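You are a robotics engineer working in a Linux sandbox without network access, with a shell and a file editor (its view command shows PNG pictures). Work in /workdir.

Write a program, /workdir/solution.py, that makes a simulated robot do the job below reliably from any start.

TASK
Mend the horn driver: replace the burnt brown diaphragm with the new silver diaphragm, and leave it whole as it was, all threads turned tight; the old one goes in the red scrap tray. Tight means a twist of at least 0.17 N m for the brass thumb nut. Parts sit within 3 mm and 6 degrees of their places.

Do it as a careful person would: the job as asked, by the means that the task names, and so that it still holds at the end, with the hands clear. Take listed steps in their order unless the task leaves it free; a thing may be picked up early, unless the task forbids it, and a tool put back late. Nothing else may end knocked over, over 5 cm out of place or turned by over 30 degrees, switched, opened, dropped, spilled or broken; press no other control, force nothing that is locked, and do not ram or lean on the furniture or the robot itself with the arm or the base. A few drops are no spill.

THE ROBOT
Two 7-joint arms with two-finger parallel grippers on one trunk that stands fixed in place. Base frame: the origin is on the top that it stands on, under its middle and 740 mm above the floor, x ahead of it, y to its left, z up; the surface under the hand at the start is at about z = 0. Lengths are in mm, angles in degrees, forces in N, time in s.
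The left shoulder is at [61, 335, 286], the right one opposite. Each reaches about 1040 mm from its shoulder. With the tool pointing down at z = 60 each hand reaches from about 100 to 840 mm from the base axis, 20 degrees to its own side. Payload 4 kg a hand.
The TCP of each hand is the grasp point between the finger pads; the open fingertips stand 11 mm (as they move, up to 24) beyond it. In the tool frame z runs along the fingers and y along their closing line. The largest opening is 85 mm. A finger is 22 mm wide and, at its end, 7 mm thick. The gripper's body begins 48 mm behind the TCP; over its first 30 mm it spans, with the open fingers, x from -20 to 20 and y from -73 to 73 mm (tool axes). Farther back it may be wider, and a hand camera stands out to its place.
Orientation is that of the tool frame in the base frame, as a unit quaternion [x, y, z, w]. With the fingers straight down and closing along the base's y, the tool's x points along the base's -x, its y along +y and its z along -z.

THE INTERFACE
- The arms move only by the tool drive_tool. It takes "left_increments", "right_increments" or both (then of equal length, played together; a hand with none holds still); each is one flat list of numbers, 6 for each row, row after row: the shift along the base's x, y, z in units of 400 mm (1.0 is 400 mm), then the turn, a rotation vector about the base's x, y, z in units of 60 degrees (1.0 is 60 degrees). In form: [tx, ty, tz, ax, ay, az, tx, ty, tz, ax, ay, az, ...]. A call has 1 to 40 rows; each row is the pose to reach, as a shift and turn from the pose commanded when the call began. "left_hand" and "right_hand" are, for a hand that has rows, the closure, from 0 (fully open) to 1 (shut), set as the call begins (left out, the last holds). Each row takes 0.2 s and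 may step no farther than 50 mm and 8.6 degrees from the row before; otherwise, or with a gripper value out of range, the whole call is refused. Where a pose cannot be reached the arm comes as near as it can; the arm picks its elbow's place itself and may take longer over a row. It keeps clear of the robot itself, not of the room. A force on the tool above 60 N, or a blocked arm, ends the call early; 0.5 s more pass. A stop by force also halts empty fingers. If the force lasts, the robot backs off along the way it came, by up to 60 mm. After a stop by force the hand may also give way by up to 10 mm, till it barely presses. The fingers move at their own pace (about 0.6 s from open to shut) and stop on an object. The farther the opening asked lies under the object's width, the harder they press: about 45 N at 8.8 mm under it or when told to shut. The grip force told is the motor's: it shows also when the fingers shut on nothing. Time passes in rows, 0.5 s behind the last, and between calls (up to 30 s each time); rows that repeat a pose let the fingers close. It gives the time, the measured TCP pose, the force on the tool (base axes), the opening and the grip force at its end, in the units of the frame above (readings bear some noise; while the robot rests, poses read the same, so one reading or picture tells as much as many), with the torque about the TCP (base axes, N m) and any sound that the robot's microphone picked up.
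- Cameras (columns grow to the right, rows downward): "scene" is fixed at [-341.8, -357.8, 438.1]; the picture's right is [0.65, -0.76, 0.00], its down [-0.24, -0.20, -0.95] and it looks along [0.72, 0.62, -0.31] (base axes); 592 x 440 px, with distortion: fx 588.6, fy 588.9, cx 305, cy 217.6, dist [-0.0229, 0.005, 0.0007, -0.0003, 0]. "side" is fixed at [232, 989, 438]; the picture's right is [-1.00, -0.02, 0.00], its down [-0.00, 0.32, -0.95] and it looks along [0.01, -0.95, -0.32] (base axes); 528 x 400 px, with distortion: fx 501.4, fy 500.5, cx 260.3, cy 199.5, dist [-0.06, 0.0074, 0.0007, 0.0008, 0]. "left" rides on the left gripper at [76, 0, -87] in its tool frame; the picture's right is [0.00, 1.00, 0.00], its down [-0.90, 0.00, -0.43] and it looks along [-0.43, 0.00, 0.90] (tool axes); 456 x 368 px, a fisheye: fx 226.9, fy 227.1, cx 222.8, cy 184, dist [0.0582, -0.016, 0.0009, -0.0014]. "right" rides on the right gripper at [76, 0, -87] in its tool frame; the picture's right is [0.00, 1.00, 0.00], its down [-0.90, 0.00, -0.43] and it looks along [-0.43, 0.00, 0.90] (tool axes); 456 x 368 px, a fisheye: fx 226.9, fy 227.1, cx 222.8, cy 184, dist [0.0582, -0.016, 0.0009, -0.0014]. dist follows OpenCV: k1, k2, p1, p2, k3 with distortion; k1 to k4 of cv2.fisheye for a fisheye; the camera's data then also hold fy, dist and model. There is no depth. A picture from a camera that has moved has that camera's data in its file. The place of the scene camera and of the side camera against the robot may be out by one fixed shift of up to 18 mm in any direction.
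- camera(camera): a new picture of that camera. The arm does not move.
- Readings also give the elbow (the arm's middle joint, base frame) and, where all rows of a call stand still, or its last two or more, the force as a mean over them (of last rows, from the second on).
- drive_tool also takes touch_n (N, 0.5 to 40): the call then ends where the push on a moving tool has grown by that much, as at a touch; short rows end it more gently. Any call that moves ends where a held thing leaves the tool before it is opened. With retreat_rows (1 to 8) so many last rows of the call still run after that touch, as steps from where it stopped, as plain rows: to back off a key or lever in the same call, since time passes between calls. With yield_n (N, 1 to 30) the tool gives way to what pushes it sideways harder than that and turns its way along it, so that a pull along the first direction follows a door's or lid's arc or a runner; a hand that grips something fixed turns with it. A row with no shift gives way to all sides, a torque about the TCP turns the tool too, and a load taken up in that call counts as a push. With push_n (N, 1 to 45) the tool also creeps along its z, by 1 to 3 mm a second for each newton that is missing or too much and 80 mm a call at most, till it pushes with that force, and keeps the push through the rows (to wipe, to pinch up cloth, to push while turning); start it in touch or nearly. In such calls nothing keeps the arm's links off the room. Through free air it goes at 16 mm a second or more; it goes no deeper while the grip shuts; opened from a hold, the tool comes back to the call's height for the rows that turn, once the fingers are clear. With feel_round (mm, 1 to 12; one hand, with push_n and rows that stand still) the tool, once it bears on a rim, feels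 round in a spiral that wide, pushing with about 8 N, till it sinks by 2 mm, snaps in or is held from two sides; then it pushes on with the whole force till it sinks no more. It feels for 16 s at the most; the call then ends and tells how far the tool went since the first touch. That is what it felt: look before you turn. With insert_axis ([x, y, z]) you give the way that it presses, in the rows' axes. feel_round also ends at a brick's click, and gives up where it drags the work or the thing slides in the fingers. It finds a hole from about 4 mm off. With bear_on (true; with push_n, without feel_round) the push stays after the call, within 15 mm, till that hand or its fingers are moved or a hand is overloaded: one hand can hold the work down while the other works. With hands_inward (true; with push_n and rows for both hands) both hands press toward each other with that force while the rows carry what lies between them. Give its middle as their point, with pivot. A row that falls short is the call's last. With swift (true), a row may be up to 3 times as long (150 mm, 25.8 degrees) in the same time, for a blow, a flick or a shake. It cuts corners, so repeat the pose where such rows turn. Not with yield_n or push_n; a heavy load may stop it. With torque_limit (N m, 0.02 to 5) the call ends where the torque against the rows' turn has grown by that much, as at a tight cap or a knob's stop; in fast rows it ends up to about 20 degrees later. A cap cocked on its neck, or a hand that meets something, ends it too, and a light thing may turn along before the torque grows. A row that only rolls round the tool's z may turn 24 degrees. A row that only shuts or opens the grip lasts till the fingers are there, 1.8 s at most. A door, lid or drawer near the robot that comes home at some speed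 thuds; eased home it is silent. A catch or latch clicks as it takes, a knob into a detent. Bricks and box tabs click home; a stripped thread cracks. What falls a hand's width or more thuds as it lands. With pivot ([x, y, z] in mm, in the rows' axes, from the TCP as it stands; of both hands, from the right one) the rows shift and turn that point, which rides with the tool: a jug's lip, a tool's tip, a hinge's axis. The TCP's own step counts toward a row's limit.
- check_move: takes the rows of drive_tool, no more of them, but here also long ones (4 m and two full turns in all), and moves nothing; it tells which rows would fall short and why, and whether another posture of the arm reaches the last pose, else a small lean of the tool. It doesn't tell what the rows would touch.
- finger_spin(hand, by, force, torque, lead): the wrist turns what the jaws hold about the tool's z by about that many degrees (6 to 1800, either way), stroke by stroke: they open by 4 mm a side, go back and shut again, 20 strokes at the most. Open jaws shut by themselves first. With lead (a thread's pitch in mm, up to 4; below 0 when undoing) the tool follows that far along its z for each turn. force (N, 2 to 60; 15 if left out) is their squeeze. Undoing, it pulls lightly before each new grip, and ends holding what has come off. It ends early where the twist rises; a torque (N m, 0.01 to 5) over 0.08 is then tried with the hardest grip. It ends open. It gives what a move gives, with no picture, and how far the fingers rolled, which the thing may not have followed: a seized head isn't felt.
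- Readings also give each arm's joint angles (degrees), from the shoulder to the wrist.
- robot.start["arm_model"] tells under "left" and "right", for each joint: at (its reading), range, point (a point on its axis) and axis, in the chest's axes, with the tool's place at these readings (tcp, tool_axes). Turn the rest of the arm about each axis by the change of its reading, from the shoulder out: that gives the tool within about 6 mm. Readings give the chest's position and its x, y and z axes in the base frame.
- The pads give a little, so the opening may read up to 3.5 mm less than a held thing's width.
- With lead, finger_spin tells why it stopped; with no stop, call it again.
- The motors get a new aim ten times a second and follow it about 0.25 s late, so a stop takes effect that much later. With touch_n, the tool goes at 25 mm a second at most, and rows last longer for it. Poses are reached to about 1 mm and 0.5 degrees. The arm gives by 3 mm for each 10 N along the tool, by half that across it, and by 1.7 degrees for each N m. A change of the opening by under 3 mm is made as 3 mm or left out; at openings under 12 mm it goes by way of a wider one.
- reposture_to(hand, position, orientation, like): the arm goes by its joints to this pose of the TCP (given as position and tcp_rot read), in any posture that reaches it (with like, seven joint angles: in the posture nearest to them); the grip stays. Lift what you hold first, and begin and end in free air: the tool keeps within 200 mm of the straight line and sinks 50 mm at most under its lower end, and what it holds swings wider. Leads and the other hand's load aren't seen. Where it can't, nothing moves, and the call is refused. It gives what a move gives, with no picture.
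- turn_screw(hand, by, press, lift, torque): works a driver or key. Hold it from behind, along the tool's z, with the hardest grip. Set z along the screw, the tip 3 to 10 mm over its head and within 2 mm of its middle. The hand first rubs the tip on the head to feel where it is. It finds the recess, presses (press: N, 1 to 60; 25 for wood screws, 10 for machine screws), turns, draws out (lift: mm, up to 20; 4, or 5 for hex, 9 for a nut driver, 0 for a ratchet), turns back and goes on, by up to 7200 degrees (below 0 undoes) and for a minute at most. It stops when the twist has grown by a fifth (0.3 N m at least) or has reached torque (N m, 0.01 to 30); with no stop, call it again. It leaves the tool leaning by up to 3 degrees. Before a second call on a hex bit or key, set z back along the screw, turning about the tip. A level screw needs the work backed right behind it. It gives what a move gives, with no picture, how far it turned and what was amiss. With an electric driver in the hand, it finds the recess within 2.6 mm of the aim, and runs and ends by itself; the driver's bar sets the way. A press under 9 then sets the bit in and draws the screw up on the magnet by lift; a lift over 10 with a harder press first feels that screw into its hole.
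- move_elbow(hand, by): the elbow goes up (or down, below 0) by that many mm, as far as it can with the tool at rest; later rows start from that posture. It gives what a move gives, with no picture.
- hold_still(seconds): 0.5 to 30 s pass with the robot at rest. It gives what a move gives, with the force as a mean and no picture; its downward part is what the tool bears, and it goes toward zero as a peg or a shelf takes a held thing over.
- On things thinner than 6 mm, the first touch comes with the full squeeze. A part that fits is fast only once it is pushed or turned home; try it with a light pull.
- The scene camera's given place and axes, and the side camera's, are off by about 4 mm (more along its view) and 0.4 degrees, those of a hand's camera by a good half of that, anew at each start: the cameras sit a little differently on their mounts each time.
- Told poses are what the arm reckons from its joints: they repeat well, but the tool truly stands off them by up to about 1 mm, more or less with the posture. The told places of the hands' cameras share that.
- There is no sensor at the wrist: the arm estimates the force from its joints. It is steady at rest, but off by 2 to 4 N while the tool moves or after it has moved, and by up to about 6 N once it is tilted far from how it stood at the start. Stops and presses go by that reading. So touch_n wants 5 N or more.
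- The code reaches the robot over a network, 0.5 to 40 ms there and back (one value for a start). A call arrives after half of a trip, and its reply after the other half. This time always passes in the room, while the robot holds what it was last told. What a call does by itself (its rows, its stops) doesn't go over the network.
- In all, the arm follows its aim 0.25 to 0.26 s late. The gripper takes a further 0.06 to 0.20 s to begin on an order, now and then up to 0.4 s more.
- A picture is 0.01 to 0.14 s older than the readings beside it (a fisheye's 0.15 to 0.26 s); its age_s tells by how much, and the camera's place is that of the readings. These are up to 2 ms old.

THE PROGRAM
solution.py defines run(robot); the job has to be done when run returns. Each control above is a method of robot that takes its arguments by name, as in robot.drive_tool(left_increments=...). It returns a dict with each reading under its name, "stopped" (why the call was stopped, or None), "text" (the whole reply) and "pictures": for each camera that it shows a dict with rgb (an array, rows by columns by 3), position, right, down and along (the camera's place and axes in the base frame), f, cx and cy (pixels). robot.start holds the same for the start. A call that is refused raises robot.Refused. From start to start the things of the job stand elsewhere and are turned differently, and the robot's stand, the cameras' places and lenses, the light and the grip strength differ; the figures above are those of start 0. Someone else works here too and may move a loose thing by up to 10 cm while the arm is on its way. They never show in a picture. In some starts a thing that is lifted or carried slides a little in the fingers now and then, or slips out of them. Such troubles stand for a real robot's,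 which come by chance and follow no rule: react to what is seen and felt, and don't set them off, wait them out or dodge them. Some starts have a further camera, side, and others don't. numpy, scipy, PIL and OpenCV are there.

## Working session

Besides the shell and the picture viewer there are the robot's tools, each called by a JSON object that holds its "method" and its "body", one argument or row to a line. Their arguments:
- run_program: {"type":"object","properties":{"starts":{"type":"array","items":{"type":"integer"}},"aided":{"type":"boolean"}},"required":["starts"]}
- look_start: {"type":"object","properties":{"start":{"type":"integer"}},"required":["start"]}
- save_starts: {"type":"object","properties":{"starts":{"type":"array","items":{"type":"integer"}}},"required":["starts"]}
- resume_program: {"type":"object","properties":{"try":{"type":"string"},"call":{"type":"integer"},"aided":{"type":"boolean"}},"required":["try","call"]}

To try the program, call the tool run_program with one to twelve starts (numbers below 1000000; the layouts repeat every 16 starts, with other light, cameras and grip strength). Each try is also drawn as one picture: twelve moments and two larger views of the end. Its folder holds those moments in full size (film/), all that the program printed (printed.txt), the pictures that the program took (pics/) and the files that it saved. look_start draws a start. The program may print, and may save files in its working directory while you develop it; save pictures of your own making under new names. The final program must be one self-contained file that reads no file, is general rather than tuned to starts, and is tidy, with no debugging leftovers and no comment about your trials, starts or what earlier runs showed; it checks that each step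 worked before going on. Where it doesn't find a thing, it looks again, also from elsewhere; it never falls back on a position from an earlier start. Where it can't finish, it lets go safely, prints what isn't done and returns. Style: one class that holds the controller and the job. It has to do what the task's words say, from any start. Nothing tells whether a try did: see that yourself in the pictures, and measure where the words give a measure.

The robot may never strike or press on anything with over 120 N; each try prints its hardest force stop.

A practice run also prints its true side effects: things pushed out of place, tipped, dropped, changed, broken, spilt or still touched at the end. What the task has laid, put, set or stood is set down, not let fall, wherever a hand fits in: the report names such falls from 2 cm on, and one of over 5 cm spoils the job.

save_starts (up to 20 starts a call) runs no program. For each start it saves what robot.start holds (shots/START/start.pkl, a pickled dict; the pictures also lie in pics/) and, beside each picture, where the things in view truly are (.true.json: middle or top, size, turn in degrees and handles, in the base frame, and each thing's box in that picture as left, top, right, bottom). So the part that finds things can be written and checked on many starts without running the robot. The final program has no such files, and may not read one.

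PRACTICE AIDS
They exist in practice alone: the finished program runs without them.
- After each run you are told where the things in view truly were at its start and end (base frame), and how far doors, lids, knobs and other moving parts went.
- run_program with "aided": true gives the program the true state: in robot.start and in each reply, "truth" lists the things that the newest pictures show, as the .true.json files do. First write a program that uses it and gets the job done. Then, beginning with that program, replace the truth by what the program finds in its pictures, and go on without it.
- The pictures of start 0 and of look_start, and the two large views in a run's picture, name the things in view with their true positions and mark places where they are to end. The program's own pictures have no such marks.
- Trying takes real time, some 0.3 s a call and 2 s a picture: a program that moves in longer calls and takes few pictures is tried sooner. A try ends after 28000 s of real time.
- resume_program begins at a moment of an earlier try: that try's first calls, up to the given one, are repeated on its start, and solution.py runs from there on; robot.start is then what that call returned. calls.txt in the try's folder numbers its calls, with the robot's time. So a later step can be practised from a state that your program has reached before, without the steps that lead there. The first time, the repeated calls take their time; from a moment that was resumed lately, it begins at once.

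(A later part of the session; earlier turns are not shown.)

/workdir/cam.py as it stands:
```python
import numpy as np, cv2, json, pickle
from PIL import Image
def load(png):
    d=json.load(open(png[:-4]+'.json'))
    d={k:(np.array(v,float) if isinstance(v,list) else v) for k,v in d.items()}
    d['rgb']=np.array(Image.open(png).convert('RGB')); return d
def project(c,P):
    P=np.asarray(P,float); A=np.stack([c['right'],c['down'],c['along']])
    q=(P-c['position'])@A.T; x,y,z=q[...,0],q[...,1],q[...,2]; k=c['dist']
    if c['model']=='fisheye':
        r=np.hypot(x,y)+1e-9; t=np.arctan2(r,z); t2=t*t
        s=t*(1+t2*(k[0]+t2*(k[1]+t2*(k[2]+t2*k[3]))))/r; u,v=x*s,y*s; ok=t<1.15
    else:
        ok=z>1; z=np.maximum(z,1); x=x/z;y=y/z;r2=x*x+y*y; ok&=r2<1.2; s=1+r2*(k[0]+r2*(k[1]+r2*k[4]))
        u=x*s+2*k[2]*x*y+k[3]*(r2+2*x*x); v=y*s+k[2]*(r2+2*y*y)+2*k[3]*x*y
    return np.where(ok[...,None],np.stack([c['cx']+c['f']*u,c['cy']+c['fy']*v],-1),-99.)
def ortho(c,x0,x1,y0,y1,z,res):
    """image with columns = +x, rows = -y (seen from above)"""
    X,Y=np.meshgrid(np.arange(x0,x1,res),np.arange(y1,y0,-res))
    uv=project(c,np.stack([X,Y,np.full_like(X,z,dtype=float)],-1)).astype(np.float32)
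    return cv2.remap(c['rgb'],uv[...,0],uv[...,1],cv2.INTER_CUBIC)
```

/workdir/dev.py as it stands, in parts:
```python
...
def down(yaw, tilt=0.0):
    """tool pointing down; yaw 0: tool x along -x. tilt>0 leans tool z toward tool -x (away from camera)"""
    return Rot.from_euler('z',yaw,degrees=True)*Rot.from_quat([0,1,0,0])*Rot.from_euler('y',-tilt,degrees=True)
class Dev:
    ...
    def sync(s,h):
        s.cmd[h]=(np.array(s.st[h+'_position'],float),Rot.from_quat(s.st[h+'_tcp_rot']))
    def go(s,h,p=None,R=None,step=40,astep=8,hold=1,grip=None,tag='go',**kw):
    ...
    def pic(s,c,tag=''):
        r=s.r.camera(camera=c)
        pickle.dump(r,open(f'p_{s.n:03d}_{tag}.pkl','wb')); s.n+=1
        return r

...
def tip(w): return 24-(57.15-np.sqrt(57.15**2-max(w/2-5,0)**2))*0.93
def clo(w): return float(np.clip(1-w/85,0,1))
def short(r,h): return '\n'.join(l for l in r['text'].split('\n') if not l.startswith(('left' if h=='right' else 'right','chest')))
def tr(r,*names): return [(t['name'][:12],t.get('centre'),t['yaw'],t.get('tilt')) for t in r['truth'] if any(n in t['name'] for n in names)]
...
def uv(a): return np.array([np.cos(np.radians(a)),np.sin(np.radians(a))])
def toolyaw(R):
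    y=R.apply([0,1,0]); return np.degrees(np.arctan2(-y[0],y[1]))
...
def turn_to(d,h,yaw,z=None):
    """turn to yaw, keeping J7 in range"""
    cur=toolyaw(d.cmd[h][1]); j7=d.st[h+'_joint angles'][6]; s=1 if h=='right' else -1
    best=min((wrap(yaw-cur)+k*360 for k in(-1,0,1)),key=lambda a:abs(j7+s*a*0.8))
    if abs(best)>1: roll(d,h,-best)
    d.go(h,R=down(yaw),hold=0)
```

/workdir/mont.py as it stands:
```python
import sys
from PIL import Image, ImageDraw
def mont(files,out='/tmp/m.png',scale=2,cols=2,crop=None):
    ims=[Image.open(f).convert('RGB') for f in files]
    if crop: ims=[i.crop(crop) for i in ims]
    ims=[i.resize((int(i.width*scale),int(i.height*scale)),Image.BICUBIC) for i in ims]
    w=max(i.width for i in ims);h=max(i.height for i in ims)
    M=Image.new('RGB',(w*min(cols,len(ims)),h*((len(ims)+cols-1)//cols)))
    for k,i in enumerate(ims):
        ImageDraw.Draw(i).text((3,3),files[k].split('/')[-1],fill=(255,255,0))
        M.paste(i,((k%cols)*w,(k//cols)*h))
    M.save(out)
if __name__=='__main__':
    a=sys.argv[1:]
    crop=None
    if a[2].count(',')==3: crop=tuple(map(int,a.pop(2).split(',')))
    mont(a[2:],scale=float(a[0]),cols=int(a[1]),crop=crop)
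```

View /tmp/m.png

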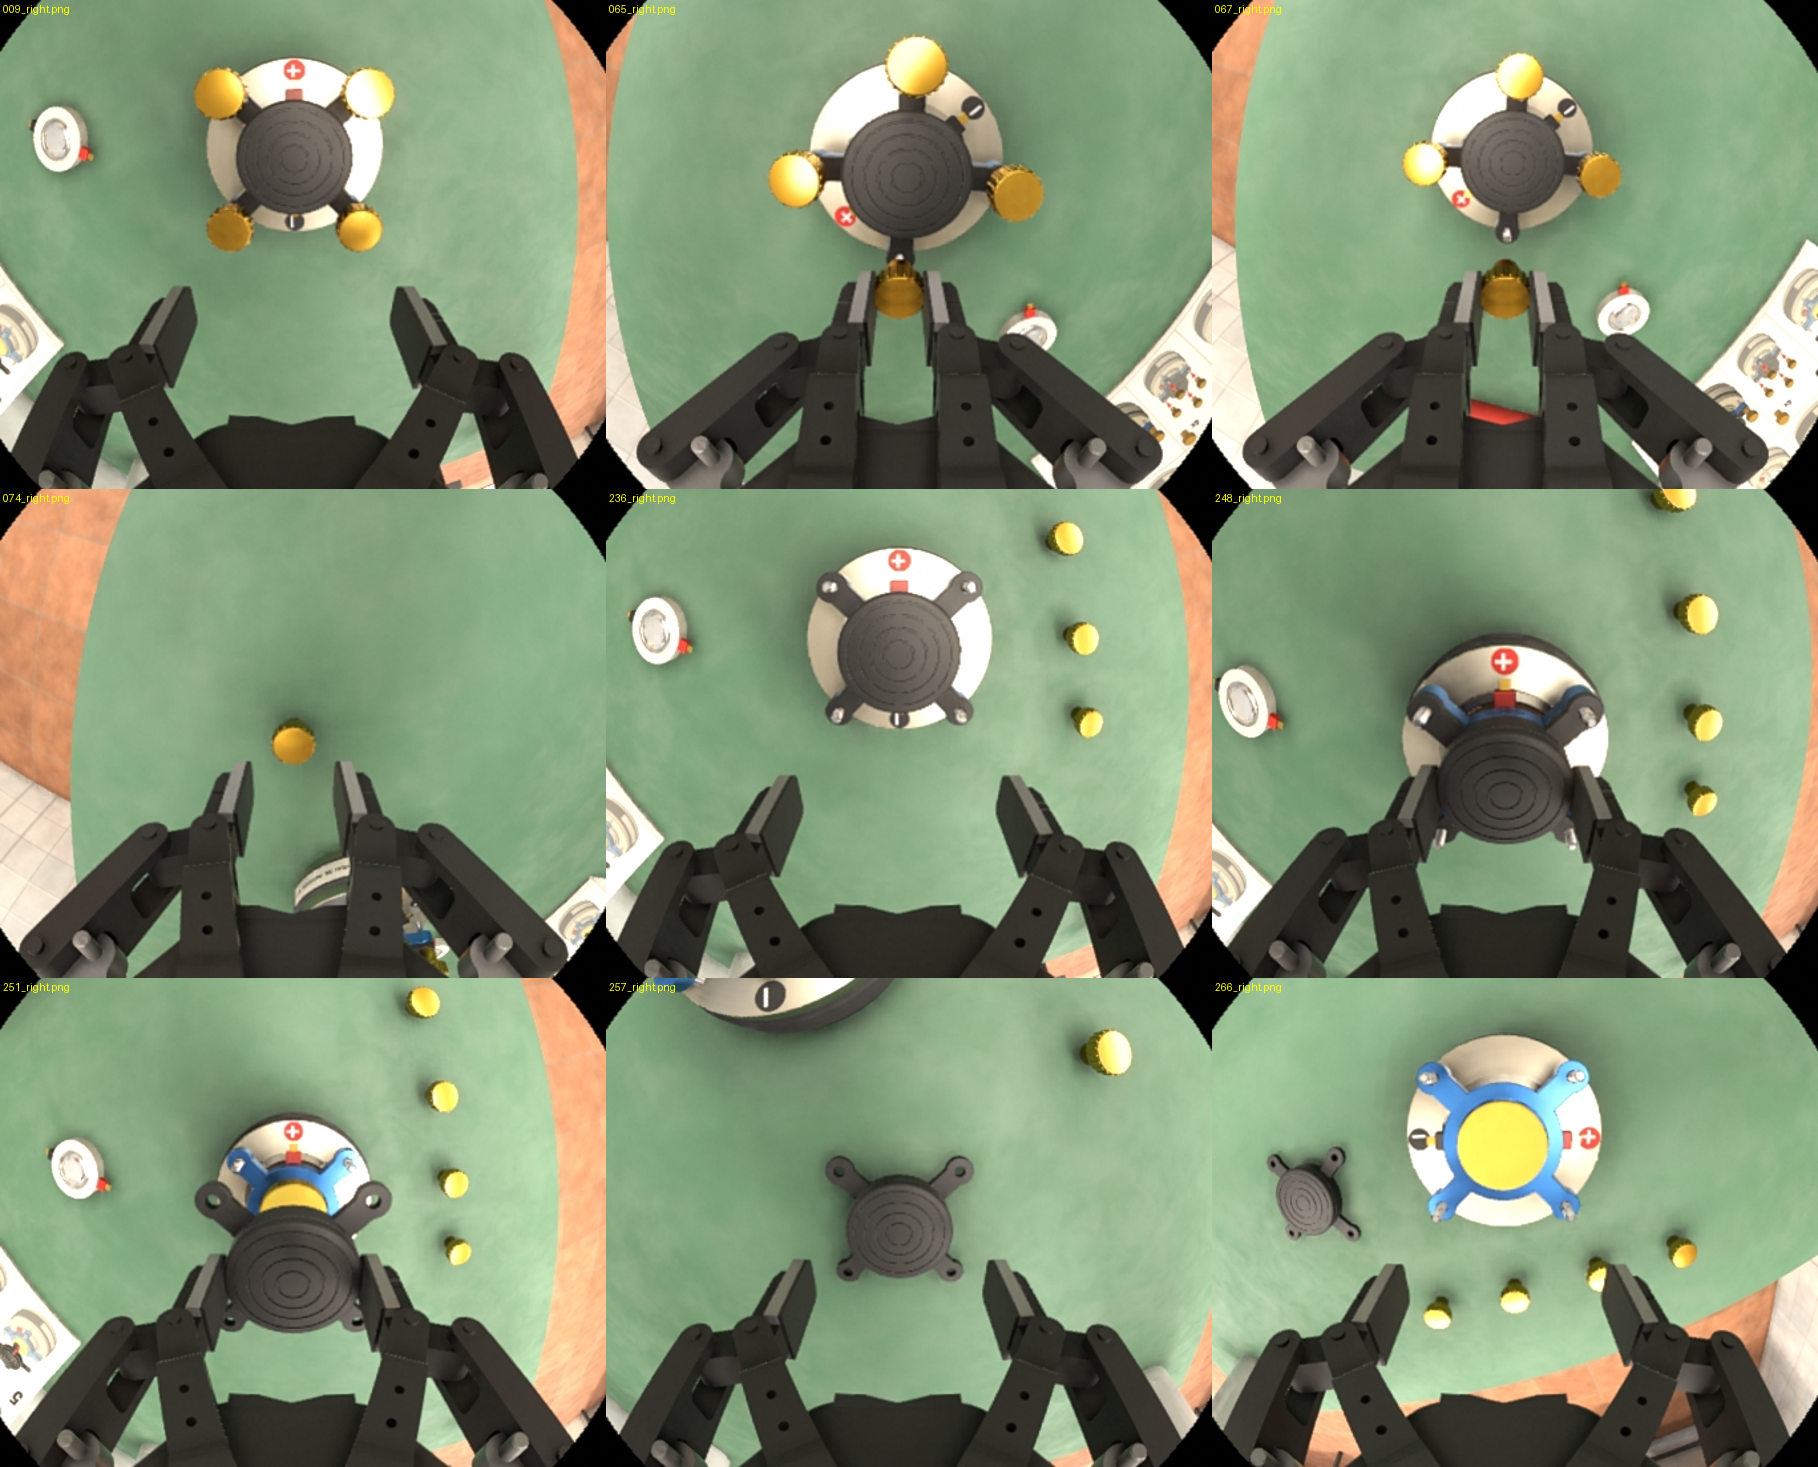

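```bash
cd /workdir; grep -A14 'grip cover' runs/006_start17/printed.txt | cut -c1-200 | head -8;  grep -B3 -A1 'grip cover' runs/006_start17/printed.txt | cut -c1-200; grep -h 'fingers rolled' runs/006*/printed.txt | tr '\n' ' '; grep -h '^set' runs/006_start10/printed.txt | cut -c1-130
```

```text
grip cover t 479.0 p [545.2, -126.2, 100.4] q [0.838, 0.546, 0.011, 0.013] F [8.6, -5.3, 16.5] T [-0.16, -0.39, -0.27] w 53.4 7.1 J [-11.2, 65.2, -75.4, 86.7, 65.7, 78.1, -3.6] stop None []
go t 481.1 p [539.0, -123.4, 114.7] q [0.835, 0.551, -0.002, 0.0] F [0.7, -0.4, 0.2] T [0.09, 0.0, -0.19] w 51.9 0.0 J [-11.1, 65.0, -77.2, 84.8, 63.4, 80.9, -1.8] stop None []
go t 482.0 p [538.7, -123.7, 149.2] q [0.835, 0.551, -0.001, 0.001] F [1.9, -1.7, -1.1] T [0.32, 0.15, -0.02] w 51.9 0.1 J [-11.2, 61.9, -78.5, 82.6, 60.5, 83.6, 0.0] stop None []
[('horn driver ', [585.0, -108.0, 41.0], 67.0, 0), ('new silver d', [456.0, 37.0, 8.0], -20.0, 0), ('blue clamp r', [584.0, -107.0, 61.0], 67.0, 0), ('black back c', [584.0, -107.0, 74.0], 67.0, 0), (
go t 483.7 p [368.9, -123.8, 148.8] q [0.835, 0.551, -0.001, 0.001] F [0.4, -0.7, -0.6] T [0.15, -0.1, -0.15] w 51.9 0.1 J [-14.8, 53.2, -85.5, 112.4, 56.3, 73.5, -24.3] stop None []
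go t 485.0 p [368.1, -124.0, 43.6] q [0.835, 0.551, -0.003, 0.001] F [2.2, -2.0, -0.4] T [0.24, 0.24, 0.15] w 51.9 0.1 J [-9.7, 62.1, -73.3, 118.5, 70.8, 63.7, -33.3] stop None []
set t 487.4 p [369.0, -123.3, 20.5] q [0.835, 0.551, -0.002, 0.0] F [1.0, -2.3, 1.5] T [0.28, 0.03, -0.06] w 51.9 0.0 J [-8.4, 64.0, -70.2, 119.1, 74.3, 61.5, -35.2] stop stopped in row 10 (right hand
go t 488.6 p [369.1, -123.3, 20.5] q [0.835, 0.551, -0.003, 0.001] F [1.2, -2.2, 0.9] T [0.3, 0.06, -0.05] w 75.3 0.0 J [-8.4, 64.0, -70.1, 119.1, 74.3, 61.5, -35.2] stop None []
go t 474.9 p [584.7, -143.6, 128.8] q [0.836, 0.548, 0.0, 0.0] F [2.2, -1.4, -0.4] T [0.3, 0.24, 0.08] w 84.6 0.0 J [-11.7, 66.0, -77.4, 75.9, 63.6, 84.6, 6.3] stop None []
go t 476.0 p [538.9, -123.2, 129.0] q [0.836, 0.549, 0.0, 0.001] F [1.6, 0.9, -1.1] T [0.05, 0.16, 0.08] w 72.2 0.0 J [-11.4, 64.0, -78.3, 84.3, 62.7, 82.1, -1.7] stop None []
go t 477.5 p [541.1, -124.1, 95.1] q [0.837, 0.547, 0.006, 0.006] F [1.0, -2.2, 10.0] T [-0.18, -0.41, -0.08] w 73.3 4.0 J [-11.2, 65.8, -75.4, 86.8, 65.4, 77.9, -3.6] stop None []
grip cover t 479.0 p [545.2, -126.2, 100.4] q [0.838, 0.546, 0.011, 0.013] F [8.6, -5.3, 16.5] T [-0.16, -0.39, -0.27] w 53.4 7.1 J [-11.2, 65.2, -75.4, 86.7, 65.7, 78.1, -3.6] stop None []
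go t 481.1 p [539.0, -123.4, 114.7] q [0.835, 0.551, -0.002, 0.0] F [0.7, -0.4, 0.2] T [0.09, 0.0, -0.19] w 51.9 0.0 J [-11.1, 65.0, -77.2, 84.8, 63.4, 80.9, -1.8] stop None []
fingers rolled: -310.0 fingers rolled: -310.0 fingers rolled: -310.0 fingers rolled: -310.0 fingers rolled: -310.0 fingers rolled: -310.0 fingers rolled: -310.0 fingers rolled: -310.0 fingers rolled: -310.0 fingers rolled: -310.0 fingers rolled: -310.0 fingers rolled: -310.0 fingers rolled: -290.0 fingers rolled: -310.0 fingers rolled: -310.0 fingers rolled: -310.0 fingers rolled: -300.0 fingers rolled: -310.0 fingers rolled: -310.0 fingers rolled: -310.0 set t 122.5 p [436.6, -243.3, 38.7] q [-0.275, 0.962, -0.001, -0.001] F [-0.3, 1.1, 0.1] T [-0.14, 0.0, 0.12] w 22.1 44.8 J [-17.1
set t 231.9 p [506.9, -242.6, 38.7] q [-0.076, 0.997, 0.001, -0.003] F [-0.1, 0.1, 0.0] T [-0.23, 0.06, 0.0] w 22.1 44.9 J [-2.4, 
set t 341.9 p [578.6, -242.5, 38.6] q [0.091, 0.996, -0.001, 0.002] F [0.5, 0.2, 0.5] T [-0.18, 0.08, 0.11] w 22.1 44.7 J [1.2, 47
set t 451.7 p [648.2, -243.0, 38.4] q [0.149, 0.989, -0.001, 0.001] F [0.5, 0.5, 0.1] T [-0.17, 0.03, 0.02] w 22.1 44.9 J [2.0, 55
set t 479.8 p [367.0, -113.1, 25.3] q [0.989, -0.145, 0.003, 0.001] F [-0.2, -0.3, 1.0] T [0.08, 0.31, 0.07] w 58.9 31.3 J [77.9, 
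```

```bash
cd /workdir; cat >> dev.py <<'EOF'
def truth(r,name): return [t for t in r['truth'] if name in t['name'] and 'centre' in t]
def pick(d,h,c,yaw,w,ztip,sq,tag,up=150):
    d.go(h,[*d.cmd[h][0][:2],up]); turn_to(d,h,yaw)
    d.go(h,[*c,up],grip=clo(w+12)); d.go(h,[*c,ztip+tip(w)+15]); d.go(h,[*c,ztip+tip(w)],step=5)
    d.go(h,grip=clo(w-sq),hold=2,tag='grip '+tag); d.pic(h,tag+'grip')
    d.go(h,[*c,ztip+tip(w)+30],step=4); d.go(h,[*c,up]); r=d.pic(h,tag+'held'); print(tr(r,''))
def put(d,h,g,yaw,w,ztip,tag,up=150,free=12):
    turn_to(d,h,yaw)
    d.go(h,[*g,up]); d.go(h,[*g,ztip+tip(w)+free]); d.pic(h,tag+'over'); d.go(h,[*g,ztip+tip(w)-4],step=3,touch_n=6,tag='set '+tag)
    d.go(h,grip=clo(w+12),hold=1); d.go(h,[*g,ztip+tip(w)+45],step=20); r=d.pic(h,tag+'set'); print(tr(r,''))
    d.go(h,[*g,up])
EOF
cat > solution.py <<'EOF'
import sys,os,time,pickle
sys.path.insert(0,'/workdir')
from dev import *
def run(robot):
    k0=pickle.load(open('/workdir/shots/10/start.pkl','rb'))
    print(robot.start.keys())
    robot.start=robot.hold_still(seconds=0.5)
    d=Dev(robot); d.k0=k0; h='right'
    c=np.array([537.7,-113]); yaw=-17
    def views(tag,c,z,angs=(0,90)):
        for a in angs:
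            turn_to(d,h,yaw+a)
            d.go(h,[*(c+50*uv(yaw+a)),z],grip=0)
            r=d.pic(h,tag)
        print(tr(r,'')); return r
    d.go(h,[*c,150],down(toolyaw(d.cmd[h][1])))
    pick(d,h,c,yaw,56,58.5,4,'ring')
    g=np.array([420,10.])
    put(d,h,g,yaw,56,2.5,'ring')
    views('noring',c,110,(0,90))
    pick(d,h,c,yaw,56,47,4,'old')
    put(d,h,np.array([680,-80.]),yaw,56,3,'old')
    views('bare',c,100,(0,90))
    d.pic('scene')
    d.go(h,[*d.cmd[h][0][:2],150])
    pick(d,h,g,yaw,42,11,5,'pad')
    put(d,h,np.array([500,60.]),yaw,42,7,'pad')
    d.go(h,[*g,150])
    views('ringalone',g,60,(0,))
    d.go(h,[*d.cmd[h][0][:2],150])
    d.go(h,[615,75,150])
    views('new',np.array([615,75.]),60,(0,))
    print(d.pic(h)['truth'])
EOF
tail -3 runs/006_start10/calls.txt
```

```text
224 490.4 s camera
225 490.4 s camera
226 490.4 s camera
```

{"method": "resume_program", "body": {
  "try": "006_start10",
  "call": 224,
  "aided": true
}}

```text
start 10: the program ran to its end; ended at 588 s after 88 calls; force stops 0; side effects: none; picture: runs/007_start10/film.png
truly, at the start (base frame, mm): horn driver magnet middle [537.0, -113.0, 41.0], turned -17.0 degrees; new silver diaphragm middle [615.0, 75.0, 8.0], turned -138.0 degrees; blue clamp ring middle [537.0, -113.0, 61.0], turned -17.0 degrees; black back cover middle [537.0, -113.0, 74.0], turned -17.0 degrees; brass thumb nut middle [578.0, -92.0, 83.0], turned -17.0 degrees; brass thumb nut middle [516.0, -73.0, 83.0], turned -17.0 degrees; brass thumb nut middle [497.0, -135.0, 83.0], turned -17.0 degrees; brass thumb nut middle [559.0, -154.0, 83.0], turned -17.0 degrees; burnt brown diaphragm middle [537.0, -113.0, 51.0], turned -17.0 degrees; red scrap tray top [893.0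, 67.0, 4.0], turned 7.0 degrees; leaflet middle [598.0, 373.0, 133.0], turned 10.0 degrees
truly, at the end (base frame, mm): horn driver magnet middle [538.0, -113.0, 41.0], turned -17.0 degrees; new silver diaphragm middle [615.0, 75.0, 8.0], turned -138.0 degrees; blue clamp ring middle [420.0, 11.0, 5.0], turned -17.0 degrees; yellow damping pad middle [500.0, 62.0, 7.0], turned -17.0 degrees; black back cover middle [368.0, -113.0, 8.0], turned -17.0 degrees; brass thumb nut middle [437.0, -243.0, 13.0], turned 93.0 degrees; brass thumb nut middle [506.0, -242.0, 13.0], turned 93.0 degrees; brass thumb nut middle [578.0, -242.0, 13.0], turned 95.0 degrees; brass thumb nut middle [650.0, -243.0, 13.0], turned 93.0 degrees; burnt brown diaphragm middle [681.0, -79.0, 8.0], turned -17.0 degrees; red scrap tray top [893.0, 67.0, 4.0], turned 7.0 degrees; red scrap tray middle [893.0, 67.0, 15.0], turned 7.0 degrees; leaflet middle [598.0, 373.0, 133.0], turned 10.0 degrees
 0.16, -0.2] w 85.1 0.0 J [26.0, 79.4, -56.5, 20.0, 54.9, 89.2, 120.3] stop None []
[('horn driver ', [538.0, -113.0, 41.0], -17.0, 0), ('new silver d', [615.0, 75.0, 8.0], -138.0, 0), ('blue clamp r', [420.0, 11.0, 5.0], -17.0, 0), ('yellow dampi', [500.0, 62.0, 7.0], -17.0, 0), ('black back c', [368.0, -113.0, 8.0], -17.0, 0), ('brass thumb ', [437.0, -243.0, 13.0], 93.0, 0), ('brass thumb ', [506.0, -242.0, 13.0], 93.0, 0), ('brass thumb ', [578.0, -242.0, 13.0], 95.0, 0), ('brass thumb ', [650.0, -243.0, 13.0], 93.0, 0), ('burnt brown ', [681.0, -79.0, 8.0], -17.0, 0), ('red scrap tr', None, 7.0, None), ('red scrap tr', [893.0, 67.0, 15.0], 7.0, 0), ('leaflet', [598.0, 373.0, 133.0], 10.0, 0)]
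[{'name': 'horn driver magnet', 'centre': [538.0, -113.0, 41.0], 'size': [115.0, 115.0, 81.0], 'yaw': -17.0, 'tilt': 0, 'foot_top_z': [0.0, 81.0]}, {'name': 'new silver diaphragm', 'centre': [615.0, 75.0, 8.0], 'size': [72.0, 56.0, 15.0], 'yaw': -138.0, 'tilt': 0, 'foot_top_z': [0.0, 15.0]}, {'name': 'blue clamp ring', 'centre': [420.0, 11.0, 5.0], 'size': [81.0, 81.0, 10.0], 'yaw': -17.0, 'tilt': 0, 'foot_top_z': [0.0, 10.0]}, {'name': 'yellow damping pad', 'centre': [500.0, 62.0, 7.0], 'size': [42.0, 42.0, 14.0], 'yaw': -17.0, 'tilt': 0, 'foot_top_z': [0.0, 14.0]}, {'name': 'black back cover', 'centre': [368.0, -113.0, 8.0], 'size': [81.0, 81.0, 16.0], 'yaw': -17.0, 'tilt': 0, 'foot_top_z': [0.0, 16.0]}, {'name': 'brass thumb nut', 'centre': [437.0, -243.0, 13.0], 'size': [22.0, 22.0, 25.0], 'yaw': 93.0, 'tilt': 0, 'foot_top_z': [0.0, 25.0]}, {'name': 'brass thumb nut', 'centre': [506.0, -242.0, 13.0], 'size': [22.0, 22.0, 25.0], 'yaw': 93.0, 'tilt': 0, 'foot_top_z': [0.0, 25.0]}, {'name': 'brass thumb nut', 'centre': [578.0, -242.0, 13.0], 'size': [22.0, 22.0, 25.0], 'yaw': 95.0, 'tilt': 0, 'foot_top_z': [0.0, 25.0]}, {'name': 'brass thumb nut', 'centre': [650.0, -243.0, 13.0], 'size': [22.0, 22.0, 25.0], 'yaw': 93.0, 'tilt': 0, 'foot_top_z': [0.0, 25.0]}, {'name': 'burnt brown diaphragm', 'centre': [681.0, -79.0, 8.0], 'size': [72.0, 56.0, 15.0], 'yaw': -17.0, 'tilt': 0, 'foot_top_z': [0.0, 15.0]}, {'name': 'red scrap tray', 'top': [893.0, 67.0, 4.0], 'size': [128.0, 108.0], 'yaw': 7.0}, {'name': 'red scrap tray', 'centre': [893.0, 67.0, 15.0], 'size': [140.0, 120.0, 30.0], 'yaw': 7.0, 'tilt': 0, 'foot_top_z': [0.0, 30.0]}, {'name': 'leaflet', 'centre': [598.0, 373.0, 133.0], 'size': [420.0, 193.0, 265.0], 'yaw': 10.0, 'tilt': 0, 'foot_top_z': [0.0, 265.0]}]
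```

```bash
cd /workdir; R=runs/007_start10; grep '^grip\|^set' $R/printed.txt | cut -c1-140; ls $R/*.pkl | xargs -n1 basename | tr '\n' ' '; F=$(ls $R/pics/*right.png | tail -19); echo $F; python3 mont.py 1 4 $F
```

```text
grip ring t 500.6 p [537.7, -113.1, 78.2] q [0.147, 0.989, 0.003, 0.001] F [0.3, 0.3, -0.8] T [-0.06, 0.08, 0.0] w 58.9 35.3 J [-5.4, 57.3, 
set ring t 509.6 p [419.8, 9.9, 22.1] q [0.147, 0.989, 0.003, 0.001] F [0.1, -0.2, -0.6] T [0.23, 0.26, -0.17] w 58.9 35.3 J [14.1, 58.7, -5
grip old t 533.5 p [537.5, -113.0, 66.7] q [0.147, 0.989, -0.001, 0.001] F [0.0, 0.9, 0.0] T [-0.14, -0.03, 0.16] w 56.0 17.3 J [-7.4, 62.7,
set old t 542.5 p [680.1, -79.7, 22.2] q [0.147, 0.989, -0.001, 0.001] F [-0.2, 0.5, 0.3] T [-0.23, 0.09, 0.04] w 56.0 17.0 J [4.8, 76.8, -6
grip pad t 566.8 p [420.1, 10.3, 33.4] q [0.149, 0.989, 0.001, 0.0] F [0.0, 1.1, 0.9] T [-0.06, 0.01, 0.21] w 38.1 2.7 J [10.7, 62.2, -60.3,
set pad t 575.6 p [500.7, 60.6, 27.2] q [0.149, 0.989, 0.001, 0.0] F [-0.8, 0.0, 3.0] T [-0.21, 0.13, -0.04] w 38.1 3.7 J [15.9, 69.3, -59.8
p_000_ringgrip.pkl p_001_ringheld.pkl p_002_ringover.pkl p_003_ringset.pkl p_004_noring.pkl p_005_noring.pkl p_006_oldgrip.pkl p_007_oldheld.pkl p_008_oldover.pkl p_009_oldset.pkl p_010_bare.pkl p_011_bare.pkl p_012_.pkl p_013_padgrip.pkl p_014_padheld.pkl p_015_padover.pkl p_016_padset.pkl p_017_ringalone.pkl p_018_new.pkl p_019_.pkl runs/007_start10/pics/278_right.png runs/007_start10/pics/281_right.png runs/007_start10/pics/285_right.png runs/007_start10/pics/289_right.png runs/007_start10/pics/293_right.png runs/007_start10/pics/298_right.png runs/007_start10/pics/306_right.png runs/007_start10/pics/309_right.png runs/007_start10/pics/313_right.png runs/007_start10/pics/317_right.png runs/007_start10/pics/321_right.png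 runs/007_start10/pics/326_right.png runs/007_start10/pics/336_right.png runs/007_start10/pics/339_right.png runs/007_start10/pics/343_right.png runs/007_start10/pics/347_right.png runs/007_start10/pics/352_right.png runs/007_start10/pics/358_right.png runs/007_start10/pics/359_right.png
```

View /tmp/m.png

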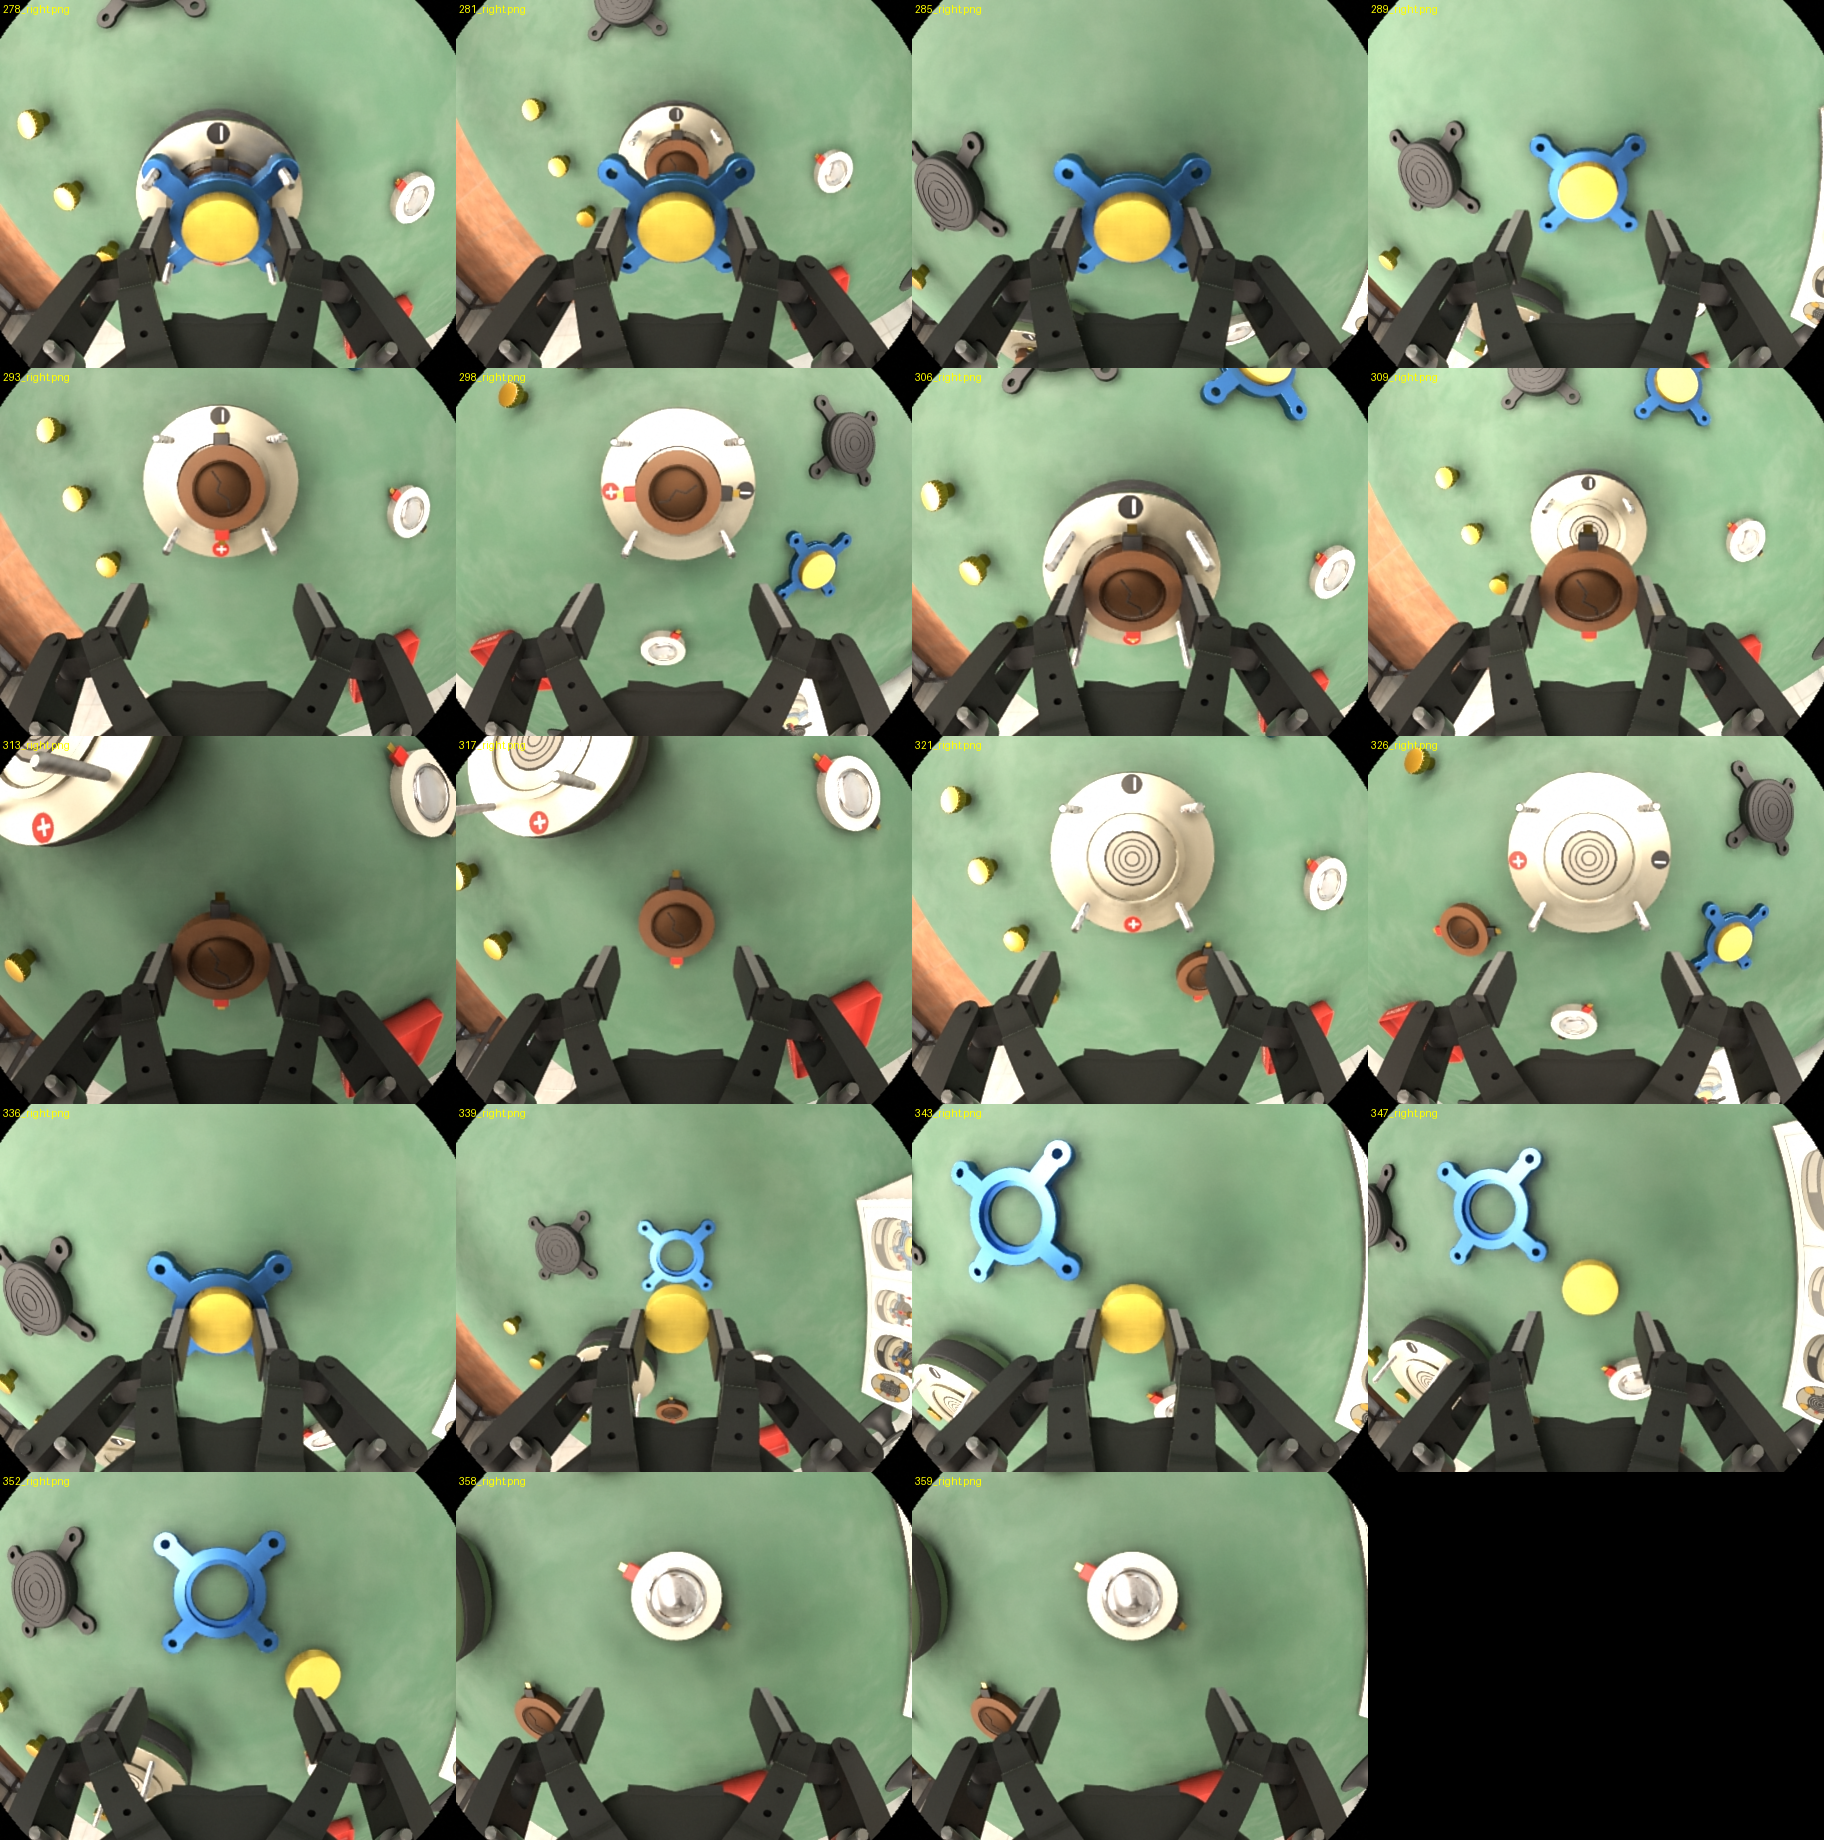

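```bash
cd /workdir; python3 - <<'EOF'
from cam import *
P='runs/007_start10/pics/'
def o(f,c,z,r=62,res=0.2):
    im=ortho(load(f),c[0]-r,c[0]+r,c[1]-r,c[1]+r,z,res).copy()
    n=im.shape[0]
    for k in range(-60,61,10):
        p=int(n/2+k/res); cv2.line(im,(p,n//2-5),(p,n//2+5),(255,0,255),1); cv2.line(im,(n//2-5,p),(n//2+5,p),(255,0,255),1)
    return im
A=[o(P+'321_right.png',(538,-113),48),o(P+'352_right.png',(420,11),10),o(P+'358_right.png',(615,75),12),
   o('runs/006_start10/pics/236_right.png',(538,-113),81),o(P+'293_right.png',(538,-113),56),o('runs/006_start10/pics/257_right.png',(368,-113),5)]
Image.fromarray(np.vstack([np.hstack(A[:3]),np.hstack(A[3:])])).save('/tmp/m.png')
EOF
```

```text
(no output)
```

View /tmp/m.png

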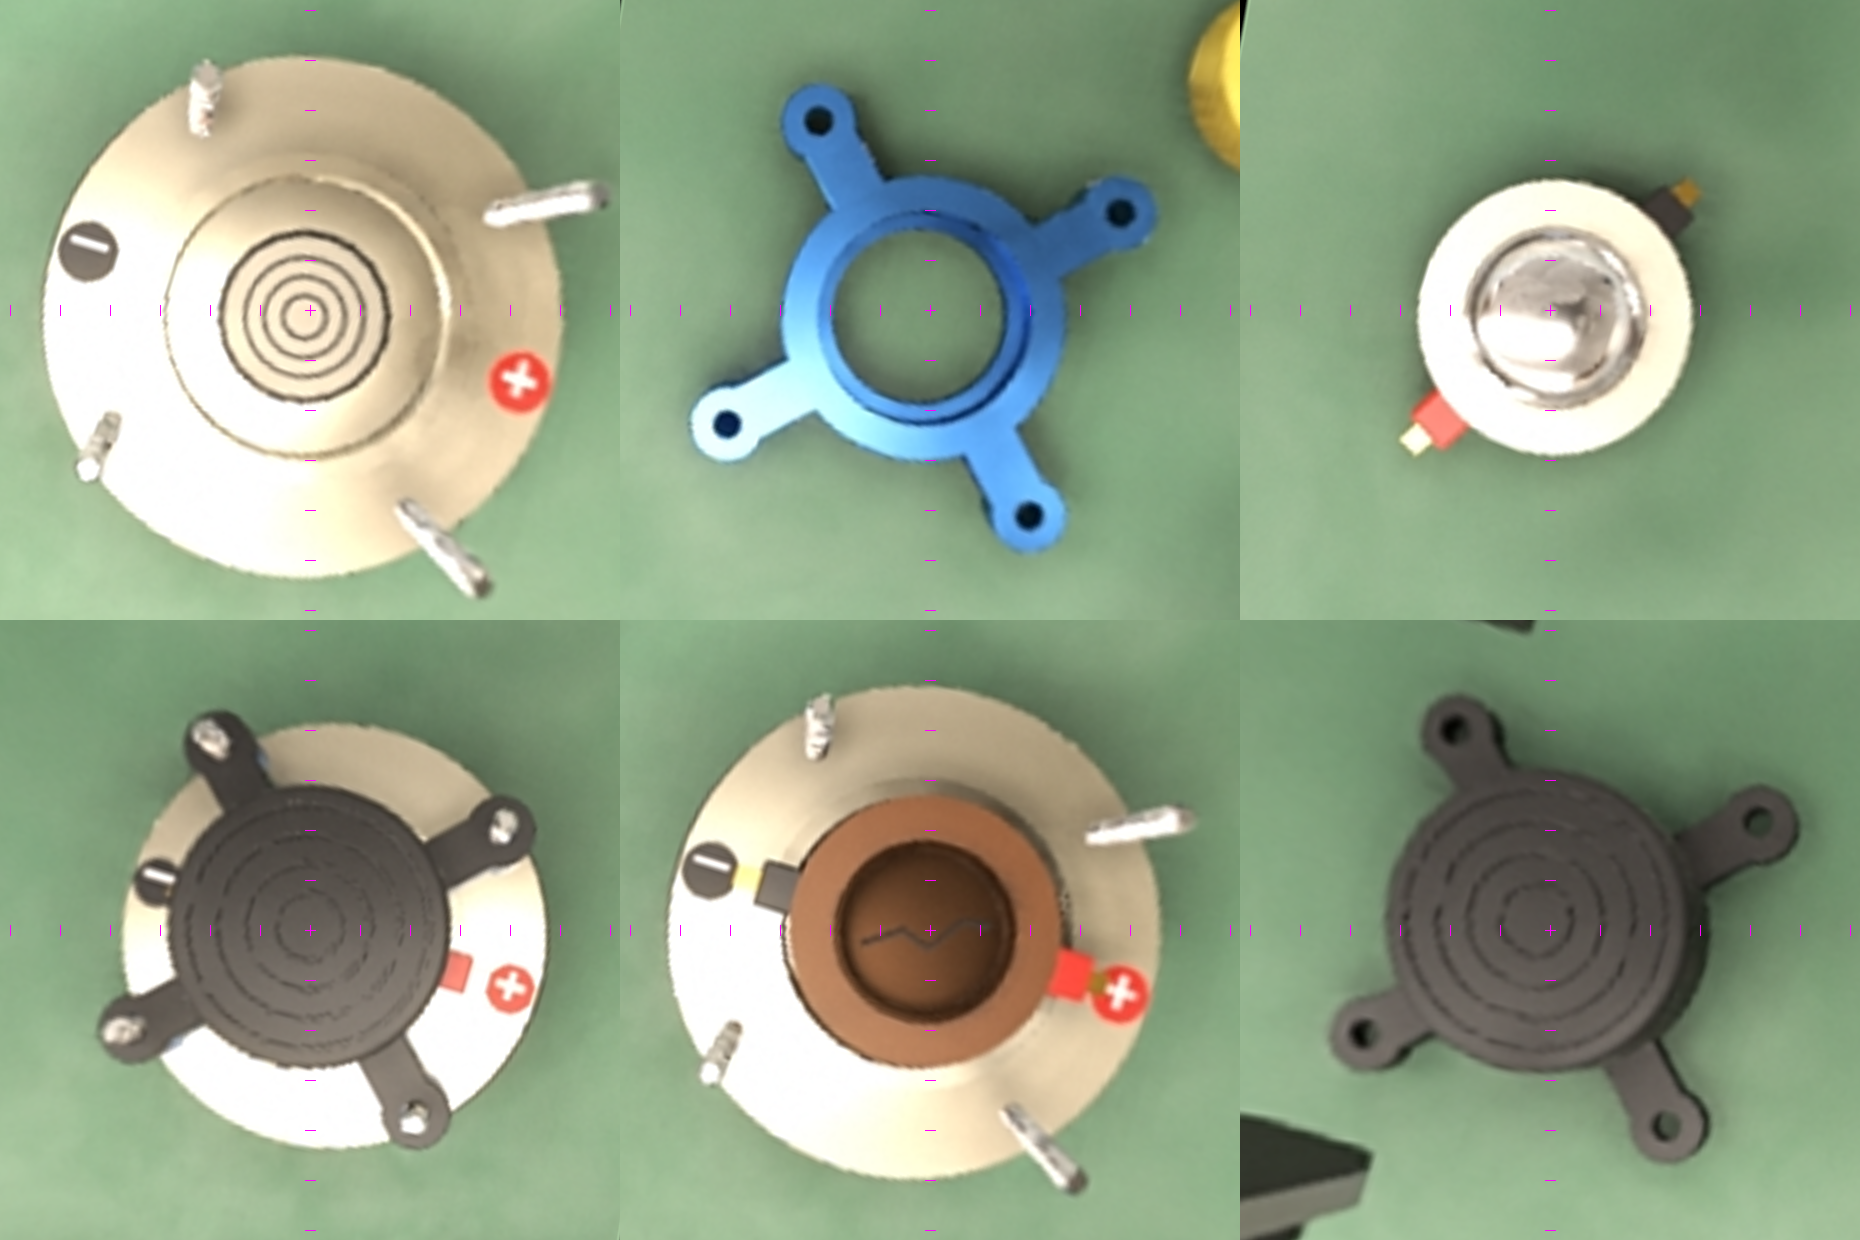

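```bash
cd /workdir; cat > solution.py <<'EOF'
import sys,os,time,pickle
sys.path.insert(0,'/workdir')
from dev import *
def run(robot):
    k0=pickle.load(open('/workdir/shots/10/start.pkl','rb'))
    robot.start=robot.hold_still(seconds=0.5)
    d=Dev(robot); d.k0=k0; h='right'
    c=np.array([537.7,-113]); yaw=-17+180
    d.go(h,[*c,150],down(toolyaw(d.cmd[h][1])))
    r=robot.check_move(right_increments=[1.2,0,0,0,0,0]); print('CHECK',{k:v for k,v in r.items() if k not in('truth',)})
    r=robot.check_move(right_increments=[-0.3,0.9,0.8,0,0,0]); print('CHECK',{k:v for k,v in r.items() if k not in('truth',)})
    r=robot.check_move(right_increments=[0.1,0,0,0,0,0]); print('CHECK',{k:v for k,v in r.items() if k not in('truth',)})
    def probe(tag,zhome,zup,offs,c,yaw):
        for dx,dy,da in offs:
            g=c+dx*uv(yaw)+dy*uv(yaw+90)
            d.go(h,[*d.cmd[h][0][:2],zup],step=10,tag='.'); d.go(h,[*g,zup],down(yaw+da),hold=2,tag=f'OVER {tag} {np.round(g,1)}')
            d.go(h,[*g,zhome-3],step=2,touch_n=6,tag=f'PROBE {tag} {dx} {dy} {da} home {zhome:.1f}')
    pick(d,h,c,yaw,59,58.5,3,'ring')
    r=robot.move_elbow(hand=h,by=200); d.st=r; print(short(r,h))
    z0=58.5+tip(59)
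    probe('ring',z0,z0+29,[(0,0,0),(0.7,0,0),(1.4,0,0),(0,-1.4,0),(0,2,0),(0,0,1.5),(0,0,2.5),(2.5,0,0)],c,yaw)
    t=time.time()
    r=robot.drive_tool(right_increments=[0.]*12,push_n=8,feel_round=4); d.st=r; d.sync(h); print(short(r,h),time.time()-t)
    d.go(h,[*d.cmd[h][0][:2],z0+29],step=5); d.go(h,[*c,150],down(yaw))
    g=np.array([420,10.])
    put(d,h,g,yaw,59,2.5,'ring')
    pick(d,h,c,yaw,56,48,3,'old')
    z0=48+tip(56)
    probe('dia',z0,z0+8,[(0,0,0),(0.7,0,0),(1.4,0,0),(0,-1.4,0),(0,2,0),(3,0,0),(0,0,0)],c,yaw)
    d.go(h,grip=clo(68)); d.go(h,[*c,150])
    pick(d,h,g,yaw,59,2.5,3,'ring'); put(d,h,c,yaw,59,58.5,'ring',free=29)
    pick(d,h,np.array([367.5,-113]),yaw,59,6,3,'cover')
    d.go(h,[*c,150]); z0=72+tip(59)
    probe('cover',z0,z0+19,[(0,0,0),(1.4,0,0),(0,2,0),(0,0,0)],c,yaw)
    d.go(h,grip=clo(71)); d.go(h,[*c,150]); print(tr(d.pic(h),''))
    pick(d,h,np.array([506.3,-242.4]),yaw,22,15,3,'nut')
    n=c+46*uv(-17+45); d.go(h,[*n,150]); z0=76+15+24
    probe('nut',z0,z0+9,[(0,0,0),(0.7,0,0),(1.4,0,0),(0,-1.4,0),(0,2,0),(-2,0,0),(0,0,0)],n,yaw)
    print(tr(d.pic(h,'nuton'),'nut'))
    t=time.time()
    r=robot.finger_spin(hand=h,by=360,force=15,lead=0.8,torque=0.3); d.st=r; d.sync(h); print(short(r,h),time.time()-t)
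    print(tr(d.pic(h,'nuton'),'nut'))
    for k in range(2):
        r=robot.finger_spin(hand=h,by=1800,force=15,lead=0.8,torque=0.3); d.st=r; d.sync(h); print(short(r,h),time.time()-t)
        print(tr(d.pic(h,'nuton'),'nut'))
        if r['stopped']: break
EOF
```

```text
(no output)
```

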